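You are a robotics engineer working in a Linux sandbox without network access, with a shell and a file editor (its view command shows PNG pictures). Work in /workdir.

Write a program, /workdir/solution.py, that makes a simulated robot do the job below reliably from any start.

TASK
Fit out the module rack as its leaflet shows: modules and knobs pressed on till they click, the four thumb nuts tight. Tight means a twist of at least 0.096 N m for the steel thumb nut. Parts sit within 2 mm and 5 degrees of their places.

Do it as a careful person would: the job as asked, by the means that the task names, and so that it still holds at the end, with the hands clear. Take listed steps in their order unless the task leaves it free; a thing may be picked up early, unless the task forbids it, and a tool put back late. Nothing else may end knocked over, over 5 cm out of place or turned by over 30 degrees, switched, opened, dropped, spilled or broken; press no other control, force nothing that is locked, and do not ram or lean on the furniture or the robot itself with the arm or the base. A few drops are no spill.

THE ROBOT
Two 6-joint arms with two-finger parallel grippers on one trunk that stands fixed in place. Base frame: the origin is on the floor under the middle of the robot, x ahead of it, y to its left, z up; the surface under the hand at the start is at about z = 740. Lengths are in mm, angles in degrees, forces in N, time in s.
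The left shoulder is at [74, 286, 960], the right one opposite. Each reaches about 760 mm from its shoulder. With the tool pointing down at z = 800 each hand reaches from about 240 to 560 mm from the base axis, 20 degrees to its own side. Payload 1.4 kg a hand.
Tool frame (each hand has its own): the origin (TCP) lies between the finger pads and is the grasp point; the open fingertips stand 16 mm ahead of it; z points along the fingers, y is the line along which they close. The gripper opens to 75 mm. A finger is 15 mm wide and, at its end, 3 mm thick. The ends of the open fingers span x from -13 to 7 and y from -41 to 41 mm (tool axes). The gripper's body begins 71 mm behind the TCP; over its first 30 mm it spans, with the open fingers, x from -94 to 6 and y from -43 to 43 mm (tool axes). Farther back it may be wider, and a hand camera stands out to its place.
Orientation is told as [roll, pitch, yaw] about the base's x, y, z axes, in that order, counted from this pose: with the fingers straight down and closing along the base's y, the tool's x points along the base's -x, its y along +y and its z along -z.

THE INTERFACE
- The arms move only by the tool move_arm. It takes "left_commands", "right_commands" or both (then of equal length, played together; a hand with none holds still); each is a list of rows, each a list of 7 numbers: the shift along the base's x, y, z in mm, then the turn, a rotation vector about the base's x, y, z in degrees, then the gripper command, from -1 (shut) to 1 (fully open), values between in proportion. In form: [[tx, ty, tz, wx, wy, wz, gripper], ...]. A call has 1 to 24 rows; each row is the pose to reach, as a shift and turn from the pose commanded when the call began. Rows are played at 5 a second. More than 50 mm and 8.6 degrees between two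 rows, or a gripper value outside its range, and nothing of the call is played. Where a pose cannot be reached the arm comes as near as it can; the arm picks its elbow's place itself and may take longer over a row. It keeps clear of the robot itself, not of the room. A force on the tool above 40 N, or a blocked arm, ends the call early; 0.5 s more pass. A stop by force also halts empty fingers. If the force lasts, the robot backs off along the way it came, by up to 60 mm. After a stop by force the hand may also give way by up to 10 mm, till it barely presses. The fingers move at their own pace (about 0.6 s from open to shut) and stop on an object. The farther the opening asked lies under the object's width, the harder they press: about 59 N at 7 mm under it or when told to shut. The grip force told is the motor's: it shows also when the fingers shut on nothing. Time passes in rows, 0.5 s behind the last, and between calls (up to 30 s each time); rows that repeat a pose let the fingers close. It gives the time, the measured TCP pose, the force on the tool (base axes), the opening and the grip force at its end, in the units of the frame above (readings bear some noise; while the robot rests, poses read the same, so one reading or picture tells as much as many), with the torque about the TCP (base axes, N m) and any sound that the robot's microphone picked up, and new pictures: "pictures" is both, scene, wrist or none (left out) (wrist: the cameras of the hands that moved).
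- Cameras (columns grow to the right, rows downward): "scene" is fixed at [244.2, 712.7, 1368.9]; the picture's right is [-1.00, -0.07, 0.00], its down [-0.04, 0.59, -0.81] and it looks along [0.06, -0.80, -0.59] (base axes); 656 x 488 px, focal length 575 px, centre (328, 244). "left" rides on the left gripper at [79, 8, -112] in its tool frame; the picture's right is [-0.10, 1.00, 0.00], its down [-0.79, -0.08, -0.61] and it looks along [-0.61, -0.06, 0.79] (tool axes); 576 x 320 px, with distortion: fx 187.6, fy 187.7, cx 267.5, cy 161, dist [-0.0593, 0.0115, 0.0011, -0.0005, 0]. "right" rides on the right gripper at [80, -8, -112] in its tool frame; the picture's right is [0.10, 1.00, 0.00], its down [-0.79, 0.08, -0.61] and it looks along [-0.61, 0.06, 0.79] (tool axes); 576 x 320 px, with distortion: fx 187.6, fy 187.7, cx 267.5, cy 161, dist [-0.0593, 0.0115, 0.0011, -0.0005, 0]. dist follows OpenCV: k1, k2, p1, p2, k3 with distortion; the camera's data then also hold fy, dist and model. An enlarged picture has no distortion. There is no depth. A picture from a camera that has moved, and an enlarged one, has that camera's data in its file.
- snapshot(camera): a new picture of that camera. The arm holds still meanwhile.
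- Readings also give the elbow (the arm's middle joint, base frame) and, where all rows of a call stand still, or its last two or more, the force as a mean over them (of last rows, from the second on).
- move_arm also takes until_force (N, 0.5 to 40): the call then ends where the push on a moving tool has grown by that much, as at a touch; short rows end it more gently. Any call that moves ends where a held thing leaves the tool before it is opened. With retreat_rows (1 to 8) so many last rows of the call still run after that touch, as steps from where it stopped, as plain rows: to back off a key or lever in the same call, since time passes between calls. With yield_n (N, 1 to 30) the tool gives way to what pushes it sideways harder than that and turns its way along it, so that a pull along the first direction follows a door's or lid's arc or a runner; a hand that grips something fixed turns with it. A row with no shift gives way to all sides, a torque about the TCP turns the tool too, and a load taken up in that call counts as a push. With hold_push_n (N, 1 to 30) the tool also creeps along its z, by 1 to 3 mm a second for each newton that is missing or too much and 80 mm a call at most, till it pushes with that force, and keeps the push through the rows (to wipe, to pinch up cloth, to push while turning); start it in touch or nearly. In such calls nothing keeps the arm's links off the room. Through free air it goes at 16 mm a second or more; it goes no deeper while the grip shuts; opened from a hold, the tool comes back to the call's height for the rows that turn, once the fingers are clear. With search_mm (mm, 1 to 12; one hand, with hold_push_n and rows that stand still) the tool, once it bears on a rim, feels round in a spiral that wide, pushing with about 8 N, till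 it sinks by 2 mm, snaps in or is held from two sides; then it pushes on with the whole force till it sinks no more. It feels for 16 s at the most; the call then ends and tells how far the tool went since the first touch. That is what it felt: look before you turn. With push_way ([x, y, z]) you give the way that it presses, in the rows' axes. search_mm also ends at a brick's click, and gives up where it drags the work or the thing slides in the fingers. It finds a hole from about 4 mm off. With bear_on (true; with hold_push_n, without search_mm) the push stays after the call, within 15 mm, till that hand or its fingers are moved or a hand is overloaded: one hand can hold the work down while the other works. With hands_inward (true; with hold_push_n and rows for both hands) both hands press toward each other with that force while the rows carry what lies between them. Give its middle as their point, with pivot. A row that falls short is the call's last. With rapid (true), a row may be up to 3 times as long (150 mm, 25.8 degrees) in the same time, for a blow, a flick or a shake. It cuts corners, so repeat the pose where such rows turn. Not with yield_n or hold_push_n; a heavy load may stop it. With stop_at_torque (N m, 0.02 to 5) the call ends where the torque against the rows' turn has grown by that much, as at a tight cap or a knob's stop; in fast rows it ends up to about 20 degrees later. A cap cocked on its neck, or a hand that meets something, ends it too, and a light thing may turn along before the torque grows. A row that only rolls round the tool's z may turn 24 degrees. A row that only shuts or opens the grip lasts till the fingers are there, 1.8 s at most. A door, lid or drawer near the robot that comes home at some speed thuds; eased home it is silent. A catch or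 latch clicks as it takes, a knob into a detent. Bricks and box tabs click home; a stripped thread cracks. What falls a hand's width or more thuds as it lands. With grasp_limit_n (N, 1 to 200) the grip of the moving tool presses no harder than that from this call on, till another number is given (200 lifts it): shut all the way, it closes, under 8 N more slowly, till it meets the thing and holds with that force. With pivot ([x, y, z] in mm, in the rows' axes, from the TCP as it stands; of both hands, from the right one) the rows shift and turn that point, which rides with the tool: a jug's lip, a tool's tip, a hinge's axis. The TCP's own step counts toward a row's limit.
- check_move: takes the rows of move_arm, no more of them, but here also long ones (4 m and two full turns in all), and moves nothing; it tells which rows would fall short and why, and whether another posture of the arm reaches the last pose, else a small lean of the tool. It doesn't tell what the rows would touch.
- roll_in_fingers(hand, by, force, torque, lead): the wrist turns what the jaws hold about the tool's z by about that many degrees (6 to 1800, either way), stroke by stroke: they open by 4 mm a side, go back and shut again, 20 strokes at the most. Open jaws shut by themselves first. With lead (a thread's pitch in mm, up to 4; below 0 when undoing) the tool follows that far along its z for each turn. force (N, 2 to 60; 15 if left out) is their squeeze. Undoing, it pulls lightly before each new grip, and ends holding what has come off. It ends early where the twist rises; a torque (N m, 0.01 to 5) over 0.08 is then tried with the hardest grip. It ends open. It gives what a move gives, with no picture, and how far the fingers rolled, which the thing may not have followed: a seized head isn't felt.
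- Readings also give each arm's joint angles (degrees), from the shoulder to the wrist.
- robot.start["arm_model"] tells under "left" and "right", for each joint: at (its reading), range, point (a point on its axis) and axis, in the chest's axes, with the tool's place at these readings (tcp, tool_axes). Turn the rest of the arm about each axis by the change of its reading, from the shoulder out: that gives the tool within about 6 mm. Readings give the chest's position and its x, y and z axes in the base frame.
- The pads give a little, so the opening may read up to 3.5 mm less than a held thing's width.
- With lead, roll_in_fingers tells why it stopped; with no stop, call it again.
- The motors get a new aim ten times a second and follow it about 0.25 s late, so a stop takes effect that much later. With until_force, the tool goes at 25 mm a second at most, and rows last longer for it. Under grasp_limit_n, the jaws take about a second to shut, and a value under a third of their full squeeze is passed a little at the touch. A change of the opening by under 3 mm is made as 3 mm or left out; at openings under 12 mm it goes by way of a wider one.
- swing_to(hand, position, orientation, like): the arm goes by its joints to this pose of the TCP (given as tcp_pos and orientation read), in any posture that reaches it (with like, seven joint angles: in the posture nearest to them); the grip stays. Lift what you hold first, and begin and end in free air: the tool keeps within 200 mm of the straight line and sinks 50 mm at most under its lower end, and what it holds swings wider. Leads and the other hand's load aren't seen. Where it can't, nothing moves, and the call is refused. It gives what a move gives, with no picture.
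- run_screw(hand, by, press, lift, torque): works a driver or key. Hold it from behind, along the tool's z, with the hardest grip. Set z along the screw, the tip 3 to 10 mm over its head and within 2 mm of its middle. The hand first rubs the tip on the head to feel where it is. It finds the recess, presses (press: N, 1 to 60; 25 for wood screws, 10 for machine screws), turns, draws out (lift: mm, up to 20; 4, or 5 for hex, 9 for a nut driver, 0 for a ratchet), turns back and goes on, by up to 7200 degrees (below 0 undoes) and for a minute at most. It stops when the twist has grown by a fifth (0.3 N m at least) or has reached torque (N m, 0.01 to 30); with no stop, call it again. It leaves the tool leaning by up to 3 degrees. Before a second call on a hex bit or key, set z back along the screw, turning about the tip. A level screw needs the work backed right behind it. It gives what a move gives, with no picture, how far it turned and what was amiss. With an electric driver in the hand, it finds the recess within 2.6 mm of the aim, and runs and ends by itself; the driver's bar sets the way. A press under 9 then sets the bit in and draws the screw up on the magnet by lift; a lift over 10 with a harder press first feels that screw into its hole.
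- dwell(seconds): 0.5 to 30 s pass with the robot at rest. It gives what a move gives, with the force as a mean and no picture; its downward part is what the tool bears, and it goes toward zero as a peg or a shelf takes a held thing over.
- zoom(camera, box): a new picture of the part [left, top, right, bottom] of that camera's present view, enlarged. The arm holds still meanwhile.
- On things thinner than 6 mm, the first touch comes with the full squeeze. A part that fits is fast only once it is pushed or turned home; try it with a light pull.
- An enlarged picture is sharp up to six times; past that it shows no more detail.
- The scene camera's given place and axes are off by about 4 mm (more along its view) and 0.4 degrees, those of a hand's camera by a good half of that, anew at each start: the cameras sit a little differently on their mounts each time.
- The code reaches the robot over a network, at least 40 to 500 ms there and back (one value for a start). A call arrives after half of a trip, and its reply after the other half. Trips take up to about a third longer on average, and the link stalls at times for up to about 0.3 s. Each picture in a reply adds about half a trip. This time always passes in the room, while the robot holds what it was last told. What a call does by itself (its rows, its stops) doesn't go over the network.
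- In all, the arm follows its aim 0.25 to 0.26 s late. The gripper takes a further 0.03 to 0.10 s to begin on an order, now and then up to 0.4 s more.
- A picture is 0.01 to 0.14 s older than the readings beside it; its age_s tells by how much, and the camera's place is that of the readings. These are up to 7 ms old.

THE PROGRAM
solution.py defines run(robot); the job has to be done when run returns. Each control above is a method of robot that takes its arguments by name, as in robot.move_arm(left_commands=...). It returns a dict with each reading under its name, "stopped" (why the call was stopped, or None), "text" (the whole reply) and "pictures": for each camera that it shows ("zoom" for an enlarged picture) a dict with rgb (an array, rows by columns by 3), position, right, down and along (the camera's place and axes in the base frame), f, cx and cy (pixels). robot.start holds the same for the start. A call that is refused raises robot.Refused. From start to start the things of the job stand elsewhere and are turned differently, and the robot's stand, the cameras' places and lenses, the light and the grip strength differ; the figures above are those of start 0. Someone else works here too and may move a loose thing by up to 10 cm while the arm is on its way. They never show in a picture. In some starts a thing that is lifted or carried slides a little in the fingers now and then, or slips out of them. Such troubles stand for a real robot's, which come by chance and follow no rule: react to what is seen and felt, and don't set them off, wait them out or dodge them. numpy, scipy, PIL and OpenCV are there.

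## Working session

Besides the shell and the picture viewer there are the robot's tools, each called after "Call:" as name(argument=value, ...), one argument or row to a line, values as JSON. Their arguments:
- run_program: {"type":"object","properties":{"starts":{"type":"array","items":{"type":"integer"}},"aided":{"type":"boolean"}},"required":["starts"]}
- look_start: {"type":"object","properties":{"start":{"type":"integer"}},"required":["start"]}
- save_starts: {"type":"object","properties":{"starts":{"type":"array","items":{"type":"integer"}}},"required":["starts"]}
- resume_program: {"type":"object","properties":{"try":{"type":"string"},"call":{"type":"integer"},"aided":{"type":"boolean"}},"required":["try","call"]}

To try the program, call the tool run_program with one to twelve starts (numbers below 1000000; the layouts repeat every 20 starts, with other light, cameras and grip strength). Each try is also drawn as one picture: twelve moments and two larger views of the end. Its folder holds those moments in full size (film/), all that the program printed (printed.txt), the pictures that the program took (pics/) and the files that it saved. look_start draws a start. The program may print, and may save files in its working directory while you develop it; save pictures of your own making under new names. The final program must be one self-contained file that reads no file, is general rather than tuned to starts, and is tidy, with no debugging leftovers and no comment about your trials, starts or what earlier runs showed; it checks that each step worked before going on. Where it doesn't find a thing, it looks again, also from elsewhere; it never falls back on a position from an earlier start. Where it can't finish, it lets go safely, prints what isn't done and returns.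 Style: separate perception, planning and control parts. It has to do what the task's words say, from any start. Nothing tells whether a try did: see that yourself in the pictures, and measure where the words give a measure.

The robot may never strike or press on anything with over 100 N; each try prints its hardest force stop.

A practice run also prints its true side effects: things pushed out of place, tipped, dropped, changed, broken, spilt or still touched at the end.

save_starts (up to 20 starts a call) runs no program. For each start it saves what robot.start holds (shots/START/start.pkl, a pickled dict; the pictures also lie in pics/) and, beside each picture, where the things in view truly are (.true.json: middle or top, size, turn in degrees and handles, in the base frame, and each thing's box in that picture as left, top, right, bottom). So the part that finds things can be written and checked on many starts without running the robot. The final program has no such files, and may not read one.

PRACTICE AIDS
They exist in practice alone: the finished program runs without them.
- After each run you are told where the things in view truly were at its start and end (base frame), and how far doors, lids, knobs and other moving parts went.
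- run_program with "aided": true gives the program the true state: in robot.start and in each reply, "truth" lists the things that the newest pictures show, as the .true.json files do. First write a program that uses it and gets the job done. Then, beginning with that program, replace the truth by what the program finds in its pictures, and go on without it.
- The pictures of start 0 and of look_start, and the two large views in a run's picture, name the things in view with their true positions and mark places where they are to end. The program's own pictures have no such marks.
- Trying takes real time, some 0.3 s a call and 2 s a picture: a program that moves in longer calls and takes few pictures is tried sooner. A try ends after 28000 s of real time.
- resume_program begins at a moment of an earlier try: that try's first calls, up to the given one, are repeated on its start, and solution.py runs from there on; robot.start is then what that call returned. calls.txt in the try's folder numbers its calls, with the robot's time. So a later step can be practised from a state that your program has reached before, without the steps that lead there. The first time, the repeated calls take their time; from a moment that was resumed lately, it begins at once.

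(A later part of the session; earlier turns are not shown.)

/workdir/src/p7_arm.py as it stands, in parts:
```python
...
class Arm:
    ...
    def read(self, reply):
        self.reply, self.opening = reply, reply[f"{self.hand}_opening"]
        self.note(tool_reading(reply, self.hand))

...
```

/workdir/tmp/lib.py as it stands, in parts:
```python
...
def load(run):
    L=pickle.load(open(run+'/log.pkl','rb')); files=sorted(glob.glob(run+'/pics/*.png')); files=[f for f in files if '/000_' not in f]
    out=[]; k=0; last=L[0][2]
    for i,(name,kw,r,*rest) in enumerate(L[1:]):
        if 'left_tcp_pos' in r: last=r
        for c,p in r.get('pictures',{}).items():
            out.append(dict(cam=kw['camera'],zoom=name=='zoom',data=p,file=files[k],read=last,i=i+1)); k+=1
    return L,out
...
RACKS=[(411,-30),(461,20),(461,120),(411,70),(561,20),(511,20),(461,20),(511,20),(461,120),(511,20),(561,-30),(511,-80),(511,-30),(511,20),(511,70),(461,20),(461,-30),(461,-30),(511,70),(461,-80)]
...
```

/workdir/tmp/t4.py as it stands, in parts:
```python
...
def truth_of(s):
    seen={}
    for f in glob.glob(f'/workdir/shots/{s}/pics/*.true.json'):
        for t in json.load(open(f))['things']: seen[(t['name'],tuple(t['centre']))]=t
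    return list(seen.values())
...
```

```bash
cd /workdir && cat src/p7_arm.py tmp/dev.py tmp/e1.py tmp/lib.py tmp/t2.py tmp/t4.py tmp/mm.py; ls runs/007_start12 runs/007_start12/pics | head -80; ls shots/0
```

```text
# ======================================================================================================
# Control: arms and cameras
# ======================================================================================================

class Setback(Exception):
    """A step did not work out; it may be tried anew."""


def tool_reading(reply, hand):
    turn = Rotation.from_euler("xyz", reply[f"{hand}_orientation"], degrees=True).as_matrix()
    return pose(reply[f"{hand}_tcp_pos"], turn @ TOOL_DOWN)


class Arm:
    """Moves one hand to true poses, making up for the arm's errors and for the friction in its joints."""

    FRICTION = np.array([0.3, 0.7, 0.55, 0.45, 0.45, 0.4]) * DEG     # how far a joint trails its command
    WIDEST = 75.0

    def __init__(self, robot, world, hand):
        self.robot, self.world, self.hand, self.errors = robot, world, hand, world.errors[hand]
        self.white = None
        self.grip = 1.0
        self.read(robot.start)
        self.aim = self.q.copy()            # the joint angles last commanded
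        self.slack = np.zeros(6)            # the middle of the range of commands over which each joint sticks

    @property
    def q(self):
        return self.world.joints[self.hand]

    @property
    def pose(self):
        return self.world.pose(self.hand)

    def read(self, reply):
        self.reply, self.opening = reply, reply[f"{self.hand}_opening"]
        self.note(tool_reading(reply, self.hand))

    def note(self, reading):
        q = joints_for(self.hand, reading)
        if np.isnan(q).any():
            told = np.array(self.reply[f"{self.hand}_joint angles"]) - [0, 0, 0, 90, 0, 90, 0]
            q = told[[0, 1, 3, 4, 5, 6]] * [-SIDE[self.hand], 1, 1, 1, SIDE[self.hand], -SIDE[self.hand]] * DEG
        self.world.arm_moved(self.hand, q)

    def send(self, aims, **options):
        """Plays joint commands as rows. Returns whether all were played."""
        for first in range(0, len(aims), 24):
            origin, batch = forward(self.hand, self.aim), aims[first:first + 24]
            twists = [twist_to(origin, forward(self.hand, q)) for q in batch]
            rows = [[float(v) for v in (*twist[:3], *twist[3:] / DEG, self.grip)] for twist in twists]
            self.read(self.robot.move_arm(**{f"{self.hand}_commands": rows}, **options))
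            if self.reply["stopped"] or any("reach" in key for key in self.reply):
                self.aim, self.slack = self.q.copy(), np.zeros(6)
                return False
            self.aim = batch[-1]
        return True

    def leads(self, path, share=1.0):
        """The commands that make the joints follow a path of readings in spite of their friction."""
        lead, reached, aims = self.aim - self.q, self.q, []
        for q in path:
            moves = np.abs(q - reached) > 0.03 * DEG
            needed = self.slack + self.FRICTION * np.sign(q - reached)
            lead = np.where(moves, lead + share * (needed - lead), lead)
            reached = np.where(moves, q, reached)
            aims.append(reached + lead)
        return aims

    def follow(self, path, share=1.0):
        """Goes through free air along a path of readings, and learns from how the joints trail."""
        if len(path) == 0:
            return
        before = self.q
        aims = self.leads(path, share)
        if not self.send(aims + aims[-1:]):
            raise Setback(f"the {self.hand} arm was stopped on its way")
        trail, step = self.aim - self.q, self.q - (path[-2] if len(path) > 3 else before)
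        moved = (np.abs(self.q - before) > 0.08 * DEG) & (np.abs(step) > 0.08 * DEG)
        self.slack = np.clip(np.where(moved, trail - self.FRICTION * np.sign(step), self.slack),
                             trail - self.FRICTION, trail + self.FRICTION)

    def joints_at(self, T):
        q = self.errors.joints(T, np.clip((self.errors.joints(T) - self.q) / (0.1 * DEG) + self.world.sense[self.hand], -1, 1))
        if joint_room(q) < -2 * DEG:
            raise Setback(f"the {self.hand} arm does not reach that pose")
        return q

    def points(self):
        """Points on the hand and on what it holds."""
        held = [carry(thing.local, thing.shape.skin) for thing in self.world.parts if thing.parent == self.hand]
        return np.vstack([hand_points(self.world.mount(self.hand), max(self.opening, self.width())), *held])

    def width(self):
        return (self.grip + 1) / 2 * self.WIDEST

    def travel(self, goal):
        """Goes to these readings over everything in the way."""
        self.follow(plan_way(self.errors, terrain_of(self.world), self.q, goal, self.points()))

    def park(self):
        goal = np.r_[75 * DEG * SIDE[self.hand], HIGH_POSTURE, 0, 0]
        if np.abs(goal - self.q).max() > 5 * DEG:
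            self.travel(goal)

    def line_to(self, T, pace=10.0):
        """Readings along the straight line to a true pose, pace mm a row."""
        start = self.pose
        twist = twist_to(start, T)
        count = int(np.ceil(max(np.linalg.norm(twist[:3]) / pace, np.linalg.norm(twist[3:]) / (3 * DEG), 1)))
        return [self.joints_at(nudged(start, twist * k / count)) for k in range(1, count + 1)]

    def miss(self, T):
        """How far the tool is from a pose, a degree counting as a mm."""
        twist = twist_to(self.pose, T)
        return np.linalg.norm(np.r_[twist[:3], twist[3:] / DEG])

    def settle(self, T, within=0.6, tries=6):
        for _ in range(tries):
            if self.miss(T) < within:
                break
            self.follow(self.line_to(T), share=0.85)

    def open_to(self, width):
        self.grip = float(np.clip(2 * width / self.WIDEST - 1, -1, 1))

    def snapshot(self):
        data = self.robot.snapshot(camera=self.hand)["pictures"][self.hand]
        if self.white is None:
            self.white = white_of(data["rgb"])
        return self.take_in(data)

    def zoom(self, towards, times):
        """An enlarged picture round a direction, given as tangents of angles from the camera's axis."""
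        lens = self.robot.start["pictures"][self.hand]
        size = np.array(lens["rgb"].shape[1::-1])
        half = size / (2 * times)
        middle = np.clip([lens["cx"], lens["cy"]] + lens["f"] * towards * (1 - 0.05 * min(towards @ towards, 2)),
                         half, size - half)
        box = [int(v) for v in (*middle - half, *middle + half)]
        return self.take_in(self.robot.zoom(camera=self.hand, box=box)["pictures"]["zoom"])

    def take_in(self, data):
        self.note(camera_pose(data) @ inverse(self.world.mounts[self.hand]))
        picture = Picture(data, self.white)
        picture.T, picture.hand = self.world.camera(self.hand), (hand_shape(self.opening), self.pose)
        return picture


# ---- development harness ----
import pickle, time, traceback
np.set_printoptions(precision=2, suppress=True, linewidth=200)
D6 = np.array([1, 1, 1, 57.3, 57.3, 57.3])
class Spy:
    def __init__(s, robot):
        s._r = robot; s.start = robot.start; s.Refused = robot.Refused; s.log = [('start', {}, s.strip(robot.start), None)]; s.world = None
    def strip(s, r):
        d = {k: v for k, v in r.items() if k != 'pictures'}
        d['pictures'] = {c: {k: v for k, v in p.items() if k != 'rgb'} for c, p in r.get('pictures', {}).items()}
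        return d
    def __getattr__(s, name):
        def call(**kw):
            r = getattr(s._r, name)(**kw); s.log.append((name, kw, s.strip(r), {}))
            return r
        return call
    def save(s): pickle.dump(s.log, open('log.pkl', 'wb'))
def lock_on(world, arm):
    hand=arm.hand
    arm.open_to(0)
    arm.travel(arm.errors.joints(pose((370, 90*SIDE[hand], 1010), tool_axes(-15*DEG*SIDE[hand], 12*DEG))))
    wide = arm.snapshot()
    fit = find_rack(world, wide)
    print(hand,'rack',fit.score,fit.T[:3,3])
    seen = inverse(wide.T) @ fit.T
    if not world.rack.found:
        world.put(world.rack, pose((*fit.T[:2,3], BOARD_Z), rots(2, np.arctan2(fit.T[1,0],fit.T[0,0]))), spread((60,60,0.1),(0.05,0.05,10)))
    world.seen_at(hand, world.rack, seen, 4*fit.covariance+spread(1,.3))
    print(world.observe(wide, hand, arm.opening).values())
    if not world.board.found:
        R=world.pose(world.rack); guess=R@pose((-60,0,0))
        T=best_guesses(world.board.shape,[guess],world.solids(),[wide],50,1)[0]
        world.put(world.board, T, spread((5,5,.1),(.05,.05,1)))
    p=arm.zoom(np.array([0,-.43]),2); print(world.observe(p, hand, arm.opening).values())
def run(robot):
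    spy=Spy(robot); t0=time.process_time()
    try:
        world=World({h:inverse(tool_reading(robot.start,h))@camera_pose(robot.start['pictures'][h]) for h in HANDS})
        arms={h:Arm(spy,world,h) for h in HANDS}; rng=np.random.default_rng(0); cams=[]
        arms['right'].park()
        for h in HANDS:
            arm=arms[h]; lock_on(world,arm)
            R=world.pose(world.rack); terrain=terrain_of(world)
            cells=carry(R,np.array([(x,y,0) for x in range(-255,150,20) for y in range(-350,355,20)]))
            cells[:,2]=terrain.at(cells)+8; cells=cells[cells[:,2]<760]
            if h=='left': need=np.ones(len(cells)); cells0=cells
            cells=cells0
            V=Viewpoints(world,terrain,h,R[:3,3]+[-330,-380,150],R[:3,3]+[120,380,340],4000,rng)
            W=V.worth(cells,SURVEY_WINDOW); side=1/(1+np.exp(-SIDE[h]*cells[:,1]/60))
            for k in range(7):
                b=np.argmax(W@(need*side)); need=need*(1-.9*W[b])
                arm.travel(arm.joints_at(V.poses[b]))
                p=arm.zoom(np.array([0,-.43]),2); before=p.T; sc=world.observe(p,h,arm.opening)
                print(h[0],len(V.poses),V.eyes[b],'need %.2f'%need.mean(),np.array(list(sc.values())),twist_to(before,p.T)*D6,'miss %.1f'%arm.miss(V.poses[b]))
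            arm.park()
        print('rack',twist_to(np.eye(4),world.pose(world.rack))*D6,'board',twist_to(np.eye(4),inverse(world.pose(world.rack))@world.pose(world.board))*D6,'cpu',time.process_time()-t0)
    finally: spy.save()
import sys,glob,pickle,json,os,time
for f in sorted(glob.glob('/workdir/src/p[0-9]*.py')): exec(compile(open(f).read(),f,'exec'))
np.set_printoptions(precision=2,suppress=True,linewidth=200)
D6=np.array([1,1,1,57.3,57.3,57.3])
def readpose(r,h): return pose(r[h+'_tcp_pos'],Rotation.from_euler('xyz',r[h+'_orientation'],degrees=True).as_matrix()@TOOL_DOWN)
def load(run):
    L=pickle.load(open(run+'/log.pkl','rb')); files=sorted(glob.glob(run+'/pics/*.png')); files=[f for f in files if '/000_' not in f]
    out=[]; k=0; last=L[0][2]
    for i,(name,kw,r,*rest) in enumerate(L[1:]):
        if 'left_tcp_pos' in r: last=r
        for c,p in r.get('pictures',{}).items():
            out.append(dict(cam=kw['camera'],zoom=name=='zoom',data=p,file=files[k],read=last,i=i+1)); k+=1
    return L,out
def pdata(e): return dict(e['data'],rgb=cv2.imread(e['file'])[:,:,::-1])
def draw(p,solids,wanted,sc=1,reach=3,gain=1):
    E=Edges(p,solids,wanted).search(reach); im=np.clip(p.image[:,:,::-1]*gain,0,255).astype(np.uint8); im=cv2.resize(im,None,fx=sc,fy=sc,interpolation=cv2.INTER_CUBIC)
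    miss,w,_=E.compare([T for _,T in solids],1.0)
    for px,ww in zip(E.pixels,w):
        cv2.circle(im,tuple(np.round(((px+.5)*sc-.5)*16).astype(int)),16,(0,255,0) if ww>.4 else (255,0,255),-1,cv2.LINE_AA,4)
    return im
def montage(ims,cols,path='/workdir/tmp/a.png'):
    H=max(i.shape[0] for i in ims); W=max(i.shape[1] for i in ims); ims=[np.pad(i,((0,H-i.shape[0]),(0,W-i.shape[1]),(0,0))) for i in ims]
    while len(ims)%cols: ims.append(0*ims[0])
    cv2.imwrite(path,np.vstack([np.hstack(ims[i:i+cols]) for i in range(0,len(ims),cols)]))
RACKS=[(411,-30),(461,20),(461,120),(411,70),(561,20),(511,20),(461,20),(511,20),(461,120),(511,20),(561,-30),(511,-80),(511,-30),(511,20),(511,70),(461,20),(461,-30),(461,-30),(511,70),(461,-80)]
class Replay:
    """feeds logged pictures to a fresh World"""
    def __init__(s,run):
        s.L,s.P=load(run); st=s.L[0][2]
        s.world=World({h:inverse(readpose(st,h))@camera_pose(st['pictures'][h]) for h in HANDS}); s.white={}; s.at=0
    def pictures(s):
        for e in s.P:
            h=e['cam']
            if h=='scene': continue
            for name,kw,r,_ in s.L[s.at:e['i']]:
                for k in HANDS:
                    if k+'_tcp_pos' in r:
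                        q=joints_for(k,readpose(r,k))
                        if np.isfinite(q).all(): s.world.arm_moved(k,q)
            s.at=e['i']; d=pdata(e)
            if h not in s.white: s.white[h]=white_of(d['rgb'])
            s.world.arm_moved(h,joints_for(h,camera_pose(d)@inverse(s.world.mounts[h])))
            p=Picture(d,s.white[h]); op=e['read'][h+'_opening']; p.T=s.world.camera(h); p.hand=(hand_shape(op),s.world.pose(h))
            yield e,h,op,p
exec(open('/workdir/tmp/lib.py').read())
R=Replay(sys.argv[1]); world=R.world; ims=[]
for e,h,op,p in R.pictures():
    if not e['zoom']:
        fit=find_rack(world,p)
        if not world.rack.found: world.put(world.rack, pose((*fit.T[:2,3], BOARD_Z), rots(2, np.arctan2(fit.T[1,0],fit.T[0,0]))), spread((60,60,0.1),(0.05,0.05,10)))
        world.seen_at(h, world.rack, inverse(p.T)@fit.T, 4*fit.covariance+spread(1,.3))
    world.observe(p,h,op)
    if not world.board.found: world.put(world.board, best_guesses(world.board.shape,[world.pose(world.rack)@pose((-60,0,0))],world.solids(),[p],50,1)[0], spread((5,5,.1),(.05,.05,1)))
    ims.append(draw(p,world.solids()+[p.hand],[0,1,2]))
montage(ims[2:9]+ims[10:],3)
exec(open('/workdir/tmp/lib.py').read())
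def truth_of(s):
    seen={}
    for f in glob.glob(f'/workdir/shots/{s}/pics/*.true.json'):
        for t in json.load(open(f))['things']: seen[(t['name'],tuple(t['centre']))]=t
    return list(seen.values())
def nearest(world,s,p):
    p=carry(pose((*RACKS[s],750))@inverse(world.pose(world.rack)),p); T=truth_of(s)
    t=min(T,key=lambda t:np.linalg.norm(t['centre']-p)); return f"{t['name']} t{t['tilt']} d{np.linalg.norm(t['centre']-p):.1f}"
if __name__=='__main__':
  run=sys.argv[1]; s=int(run.split('start')[1])%20
  R=Replay(run); world=R.world; ims=[]; album=[]
  for e,h,op,p in R.pictures():
    if not e['zoom']:
        fit=find_rack(world,p)
        if not world.rack.found: world.put(world.rack, pose((*fit.T[:2,3], BOARD_Z), rots(2, np.arctan2(fit.T[1,0],fit.T[0,0]))), spread((60,60,0.1),(0.05,0.05,10)))
        world.seen_at(h, world.rack, inverse(p.T)@fit.T, 4*fit.covariance+spread(1,.3))
    world.observe(p,h,op-2.5)
    if not world.board.found: world.put(world.board, best_guesses(world.board.shape,[world.pose(world.rack)@pose((-60,0,0))],world.solids(),[p],50,1)[0], spread((5,5,.1),(.05,.05,1)))
    album.append(p)
    if len(album)==2: world.anchor(world.board); album=album[1:]+[p]
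  t0=time.time()
  for c,m in world.modules.items():
    spots=sorted((sp for p in album[:1]+album[9:11] for sp in module_spots(world,p,c)),key=lambda s:-s[0])
    for a,place in spots[:1]:
        v=Verdict(world,[m],place,album,35); print(c,int(a),len(v.views),'%.2f %.2f'%(v.score,v.lead),nearest(world,s,carry(v.fit.T,[0,0,36.5])),'%.1f'%(time.time()-t0))
        world.put(m,v.fit.T,v.fit.covariance)
  spots=sorted((sp for p in album if p.f>200 for sp in small_spots(world,p)),key=lambda s:-s[0]); done=[]; print(len(spots),time.time()-t0)
  for a,place,colours in spots:
    if any(np.linalg.norm(place-d)<12 for d in done): continue
    done.append(place)
    v=Verdict(world,[k for k in world.knobs if k.colour in colours]+world.nuts[:1],place,album,6)
    if v.score: print('%.2f'%a,colours,len(v.views),v.thing,'t%.0f %.2f %.2f'%(np.degrees(np.arccos(v.fit.T[2,2])),v.score,v.lead),'|',nearest(world,s,carry(v.fit.T,v.thing.shape.middle)))
  print(time.time()-t0)
import sys, cv2, numpy as np
# mm.py out cols scale files...
out=sys.argv[1]; cols=int(sys.argv[2]); sc=float(sys.argv[3]); fs=sys.argv[4:]
import os
if os.path.exists(out): os.remove(out)
ims=[cv2.imread(f) for f in fs]
ims=[cv2.resize(i,None,fx=sc,fy=sc,interpolation=cv2.INTER_AREA if sc<1 else cv2.INTER_CUBIC) for i in ims]
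H=max(i.shape[0] for i in ims); W=max(i.shape[1] for i in ims)
rows=(len(ims)+cols-1)//cols
M=np.zeros((rows*H,cols*W,3),np.uint8)
for k,i in enumerate(ims):
    r,c=divmod(k,cols); M[r*H:r*H+i.shape[0],c*W:c*W+i.shape[1]]=i
    cv2.putText(M,fs[k].split('/')[-1][:-4],(c*W+3,r*H+12),0,0.4,(0,255,255),1)
cv2.imwrite(out,M)
runs/007_start12:
calls.txt
film
film.png
log.pkl
pics
printed.txt
solution.py

runs/007_start12/pics:
000_left.json
000_left.png
000_right.json
000_right.png
000_scene.json
000_scene.png
004_left.json
004_left.png
005_zoom.json
005_zoom.png
008_zoom.json
008_zoom.png
010_zoom.json
010_zoom.png
013_zoom.json
013_zoom.png
015_zoom.json
015_zoom.png
019_zoom.json
019_zoom.png
022_zoom.json
022_zoom.png
024_zoom.json
024_zoom.png
029_right.json
029_right.png
030_zoom.json
030_zoom.png
033_zoom.json
033_zoom.png
037_zoom.json
037_zoom.png
041_zoom.json
041_zoom.png
045_zoom.json
045_zoom.png
048_zoom.json
048_zoom.png
050_zoom.json
050_zoom.png
053_zoom.json
053_zoom.png
pics
start.pkl
```

View /workdir/start0/pics/000_scene.png

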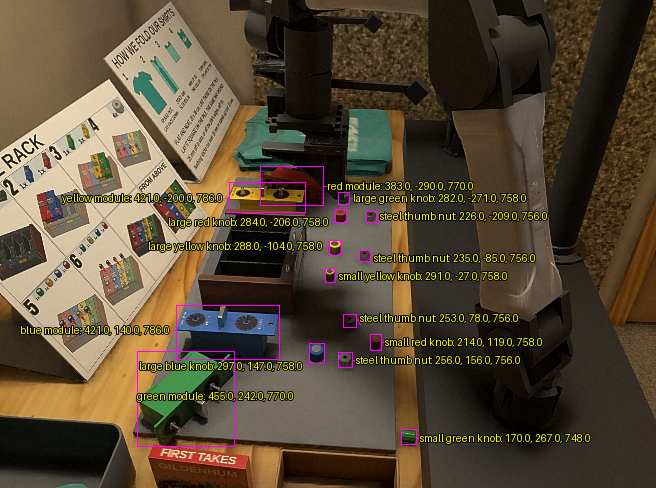

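```bash
cd /workdir && export OPENBLAS_NUM_THREADS=1 && python3 - <<'E'
import json,glob
d=json.load(open('shots/0/pics/000_scene.true.json'))
print(d.keys())
for t in d['things'][:5]: print(t)
exec(open('tmp/t4.py').read().split("if __name__")[0])
for s in range(20):
    T=truth_of(s); r=np.array(RACKS[s]); out=[]
    for t in T:
        n=t['name']
        if 'knob' in n or 'nut' in n or 'module' in n and 'rack' not in n:
            c=np.array(t['centre']); tl=t.get('tilt',0)
            nm=''.join(w[0] for w in n.split())
            if (tl and tl>3) or c[0]-r[0]>-60 and 'module' not in n: out.append(f"{nm}({c[0]:.0f},{c[1]:.0f},{c[2]:.0f})t{tl:.0f}y{t.get('yaw',0):.0f}")
    print(s,RACKS[s],len(T),' '.join(out))
E
```

```text
dict_keys(['time_s', 'things'])
{'name': 'red module', 'centre': [383.0, -290.0, 770.0], 'size': [41.0, 136.0, 73.0], 'yaw': -109.0, 'tilt': 88, 'foot_top_z': [748.0, 791.0], 'box': [260, 166, 323, 205]}
{'name': 'large red knob', 'centre': [284.0, -206.0, 758.0], 'size': [22.0, 22.0, 17.0], 'yaw': -75.0, 'tilt': 0, 'foot_top_z': [750.0, 767.0], 'box': [335, 209, 346, 222]}
{'name': 'small red knob', 'centre': [214.0, 119.0, 758.0], 'size': [16.0, 16.0, 17.0], 'yaw': 132.0, 'tilt': 0, 'foot_top_z': [750.0, 767.0], 'box': [370, 334, 381, 350]}
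{'name': 'steel thumb nut', 'centre': [256.0, 156.0, 756.0], 'size': [19.0, 19.0, 13.0], 'yaw': -63.0, 'tilt': 0, 'foot_top_z': [750.0, 763.0], 'box': [338, 352, 352, 367]}
{'name': 'blue module', 'centre': [421.0, 140.0, 786.0], 'size': [41.0, 136.0, 73.0], 'yaw': -90.0, 'tilt': 0, 'foot_top_z': [750.0, 823.0], 'box': [176, 305, 279, 359]}
0 (411, -30) 16 rm(383,-290,770)t88y-109 gm(455,242,770)t88y-28 sgk(170,267,748)t90y85
1 (461, 20) 16 stn(420,143,756)t0y-105 syk(419,-102,758)t0y-37 lgk(224,-140,753)t32y-50
2 (461, 120) 16 ym(461,-35,770)t88y87 stn(577,18,749)t90y-90 gm(432,410,770)t88y-64 sgk(555,351,758)t0y-46
3 (411, 70) 16 rm(473,-200,770)t88y-91 stn(513,160,756)t0y35 lyk(418,196,758)t0y-93 gm(304,323,770)t88y5 sgk(459,355,758)t0y-52
4 (561, 20) 16 sbk(320,-240,748)t90y91 stn(647,-104,756)t0y-43 gm(518,259,770)t88y104 lgk(326,-129,753)t35y72 stn(588,-105,756)t0y31
5 (511, 20) 16 gm(419,276,770)t88y98 sgk(461,339,758)t0y-49
6 (461, 20) 16 rm(399,-254,770)t88y-96 bm(469,216,770)t88y22 stn(565,-72,756)t0y-21 gm(357,290,770)t88y-174 sgk(559,308,758)t0y51 stn(470,-101,756)t0y7
7 (511, 20) 16 rm(492,-220,770)t88y90 bm(554,176,770)t88y-106 lbk(638,50,751)t90y95 gm(438,280,770)t88y-91 lgk(275,-46,753)t38y-93
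8 (461, 120) 16 stn(407,247,756)t0y85 ym(390,-53,770)t88y-92 gm(400,373,770)t88y-83 lgk(459,-173,758)t0y20 sgk(429,448,748)t0y-167 stn(524,-45,756)t0y-138
9 (511, 20) 16 gm(545,291,770)t88y-178 lgk(615,-197,758)t0y-173
10 (561, -30) 16 sbk(310,-63,748)t90y90 stn(520,94,756)t0y-164 gm(502,236,770)t88y92 lgk(311,-279,751)t90y-85
11 (511, -80) 16 stn(611,26,756)t0y170 ym(513,-223,770)t88y85 gm(568,178,770)t88y54 sgk(271,102,748)t90y104
12 (511, -30) 16 rm(601,-302,770)t88y74 sbk(452,-296,758)t0y149 stn(614,47,756)t0y-123 ym(538,-166,770)t88y-83 gm(525,250,770)t88y151
13 (511, 20) 16 sbk(265,-48,748)t90y-95 ym(543,-127,770)t88y92 stn(627,-15,749)t90y89 gm(619,301,770)t85y-11 sgk(397,361,748)t90y180
14 (511, 70) 16 bm(549,234,770)t88y78 stn(643,-72,746)t180y41 gm(503,364,770)t88y-72
15 (461, 20) 16 rm(522,-229,770)t88y-84 lrk(560,-66,758)t0y124 srk(458,202,758)t0y-141 bm(435,164,770)t88y-87 stn(592,-7,746)t180y-136 gm(478,304,770)t88y-75 sgk(216,199,748)t90y-88
16 (461, -30) 16 rm(471,-317,770)t88y-91 bm(506,141,770)t88y-93 gm(456,219,770)t88y100 stn(564,-33,756)t0y-4
17 (461, -30) 16 rm(361,-241,770)t88y169 sbk(444,-319,758)t0y-3 lgk(424,-249,758)t0y-170 sgk(515,277,758)t0y8
18 (511, 70) 16 rm(613,-158,769)t90y3 bm(498,217,770)t88y-91 stn(614,132,756)t0y105 ym(503,-91,770)t88y-68 gm(537,338,770)t88y-81
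19 (461, -80) 16 rm(535,-364,770)t88y-87 stn(468,43,756)t0y-3 stn(557,-14,756)t0y3 sgk(519,209,758)t0y169
```

```bash
cd /workdir && cat runs/007_start12/printed.txt | head -30; head -12 runs/007_start12/calls.txt | cut -c1-300; python3 - <<'E'
import pickle
L=pickle.load(open('/workdir/runs/007_start12/log.pkl','rb'))
for n,kw,r,_ in L[1:3]:
    print(n,list(kw),{k:(v if k not in('truth','pictures') else '..') for k,v in r.items()})
E
```

```text
left rack 0.6635825721643946 [492.39 -24.57 738.73]
dict_values([np.float64(0.6978494070843064)])
dict_values([np.float64(0.6921357748305798), np.float64(0.6547639178694827)])
l 925 [ 461.14  247.88 1034.61] need 0.86 [0.74] [-1.62 -1.   -0.74  0.34  0.48 -0.29] miss 3.5
l 925 [198.27 171.42 973.47] need 0.75 [0.63 0.58] [ 3.18  0.16 -1.58  0.04  0.15  0.66] miss 3.9
l 925 [394.68 216.79 932.91] need 0.68 [0.86 0.52] [ 1.88 -2.77  1.68 -0.36 -0.26  0.13] miss 3.1
l 925 [201.79  -0.25 932.54] need 0.61 [0.84 0.69] [ 1.53  2.37 -1.23  0.46 -0.28  0.02] miss 3.7
l 925 [534.12 220.8  998.99] need 0.58 [0.78 0.78] [-1.69 -3.04 -2.69 -0.42  0.32  0.1 ] miss 3.8
l 925 [259.47 232.88 985.34] need 0.56 [0.75] [ 2.39  0.28  0.93  0.02 -0.37  0.47] miss 4.4
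l 925 [406.02 267.23 950.06] need 0.54 [0.65 0.49] [ 0.21  0.35 -0.12  0.05 -0.08  0.08] miss 2.5
right rack 0.6640941413059969 [508.59 -34.08 744.7 ]
dict_values([np.float64(0.7070943733399457), np.float64(0.6427361580194265)])
dict_values([np.float64(0.7297730832451845), np.float64(0.5541094689768671)])
r 1208 [ 333.39 -365.4   969.05] need 0.39 [0.64] [ 1.96 -0.58  1.89  0.07 -0.07  0.07] miss 7.1
r 1208 [ 444.5  -350.19 1032.55] need 0.30 [0.74] [-0.56 -0.56  1.06  1.38 -0.09 -0.05] miss 2.4
r 1208 [ 550.14 -332.28  945.97] need 0.23 [0.42 0.75] [ -0.13 -10.06  -2.37   0.64  -0.33  -0.27] miss 6.4
r 1208 [ 414.74 -367.44 1062.18] need 0.19 [0.71] [ 1.58  1.11 -0.24 -0.07  0.12  0.31] miss 3.2
r 1208 [ 194.05 -212.41  909.32] need 0.15 [0.68 0.34] [ 2.01  0.94  1.19  0.16  0.12 -0.17] miss 3.6
r 1208 [ 463.06 -306.3   935.56] need 0.13 [0.29 0.44] [ 0.56  0.56  0.37 -0.   -0.07  0.09] miss 1.0
r 1208 [ 199.57 -186.13  935.07] need 0.11 [0.8  0.64] [ 0.69 -0.26  0.39 -0.02  0.26 -0.  ] miss 2.5
rack [512.1  -30.67 750.07  -0.03   0.03  -0.82] board [-59.96  -0.43  -0.17   0.06  -0.04   0.15] cpu 8.526057911
1 4.8 s move_arm
2 6.4 s move_arm
3 6.5 s snapshot
4 8.2 s zoom
5 13.8 s move_arm
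6 13.9 s zoom
7 18.5 s move_arm
8 18.6 s zoom
9 21.4 s move_arm
10 21.5 s zoom
11 24.5 s move_arm
12 24.6 s zoom
move_arm ['right_commands'] {'stopped': None, 'text': "clock: 4.8\nleft_tcp_pos: [312.3, 117.3, 991.2]\nleft_orientation: [-0.2, -0.2, -0.3]\nleft_contact_force: [0.8, -0.3, 0.7]\nleft_moment: [0.03, -0.01, -0.03]\nleft_opening: 75.0\nleft_grip_force: 0.1\nleft_joint angles: [31.6, 16.6, 0.0, 82.9, 80.2, 90.0, 31.4]\nleft_elbow: [141.0, 250.1, 1213.1]\nright_tcp_pos: [138.9, -618.8, 1011.9]\nright_orientation: [-0.6, -12.9, -75.1]\nright_contact_force: [0.3, -0.9, 1.0]\nright_moment: [0.09, 0.01, 0.0]\nright_opening: 75.0\nright_grip_force: 0.0\nright_joint angles: [-75.7, 10.5, 0.0, 85.0, 71.6, 90.5, -0.7]\nright_elbow: [76.9, -366.1, 1220.0]\nright joints allow a turn about the tool's z of: [120.0, -120.0]\nchest position: [0.0, 0.0, 960.0]\nchest axes: [[1.0, -0.0001, 0.0], [0.0001, 1.0, 0.0], [0.0, 0.0, 1.0]]", 'clock': 4.8, 'left_tcp_pos': [312.3, 117.3, 991.2], 'left_orientation': [-0.2, -0.2, -0.3], 'left_contact_force': [0.8, -0.3, 0.7], 'left_moment': [0.03, -0.01, -0.03], 'left_opening': 75.0, 'left_grip_force': 0.1, 'left_joint angles': [31.6, 16.6, 0.0, 82.9, 80.2, 90.0, 31.4], 'left_elbow': [141.0, 250.1, 1213.1], 'right_tcp_pos': [138.9, -618.8, 1011.9], 'right_orientation': [-0.6, -12.9, -75.1], 'right_contact_force': [0.3, -0.9, 1.0], 'right_moment': [0.09, 0.01, 0.0], 'right_opening': 75.0, 'right_grip_force': 0.0, 'right_joint angles': [-75.7, 10.5, 0.0, 85.0, 71.6, 90.5, -0.7], 'right_elbow': [76.9, -366.1, 1220.0], "right joints allow a turn about the tool's z of": [120.0, -120.0], 'chest position': [0.0, 0.0, 960.0], 'chest axes': [[1.0, -0.0001, 0.0], [0.0001, 1.0, 0.0], [0.0, 0.0, 1.0]], 'truth': '..', 'pictures': '..'}
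move_arm ['left_commands'] {'stopped': None, 'text': "clock: 6.4\nleft_tcp_pos: [371.9, 88.4, 1013.3]\nleft_orientation: [-0.1, -13.0, -15.3]\nleft_contact_force: [-3.6, 3.2, -4.1]\nleft_moment: [-0.05, 0.06, 0.04]\nleft_opening: 0.0\nleft_grip_force: 44.6\nleft_joint angles: [33.9, 22.2, 0.0, 69.5, 76.0, 94.1, 18.1]\nleft_elbow: [159.1, 232.9, 1204.2]\nright_tcp_pos: [138.8, -618.9, 1011.9]\nright_orientation: [-0.6, -12.9, -75.1]\nright_contact_force: [0.2, 1.4, -0.9]\nright_moment: [0.0, 0.05, -0.04]\nright_opening: 75.0\nright_grip_force: 0.1\nright_joint angles: [-75.8, 10.5, 0.0, 85.0, 71.5, 90.5, -0.7]\nright_elbow: [76.9, -366.1, 1220.0]\nleft joints allow a turn about the tool's z of: [140.0, -100.0]\nchest position: [0.0, 0.0, 960.0]\nchest axes: [[1.0, 0.0, 0.0], [0.0, 1.0, 0.0], [0.0, 0.0, 1.0]]", 'clock': 6.4, 'left_tcp_pos': [371.9, 88.4, 1013.3], 'left_orientation': [-0.1, -13.0, -15.3], 'left_contact_force': [-3.6, 3.2, -4.1], 'left_moment': [-0.05, 0.06, 0.04], 'left_opening': 0.0, 'left_grip_force': 44.6, 'left_joint angles': [33.9, 22.2, 0.0, 69.5, 76.0, 94.1, 18.1], 'left_elbow': [159.1, 232.9, 1204.2], 'right_tcp_pos': [138.8, -618.9, 1011.9], 'right_orientation': [-0.6, -12.9, -75.1], 'right_contact_force': [0.2, 1.4, -0.9], 'right_moment': [0.0, 0.05, -0.04], 'right_opening': 75.0, 'right_grip_force': 0.1, 'right_joint angles': [-75.8, 10.5, 0.0, 85.0, 71.5, 90.5, -0.7], 'right_elbow': [76.9, -366.1, 1220.0], "left joints allow a turn about the tool's z of": [140.0, -100.0], 'chest position': [0.0, 0.0, 960.0], 'chest axes': [[1.0, 0.0, 0.0], [0.0, 1.0, 0.0], [0.0, 0.0, 1.0]], 'truth': '..', 'pictures': '..'}
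```

```bash
cd /workdir && python3 tmp/mm.py tmp/a.png 3 1 runs/007_start12/pics/{004_left,008_zoom,010_zoom,013_zoom,015_zoom,019_zoom,022_zoom,024_zoom,033_zoom,037_zoom,041_zoom,045_zoom}.png
```

```text
(no output)
```

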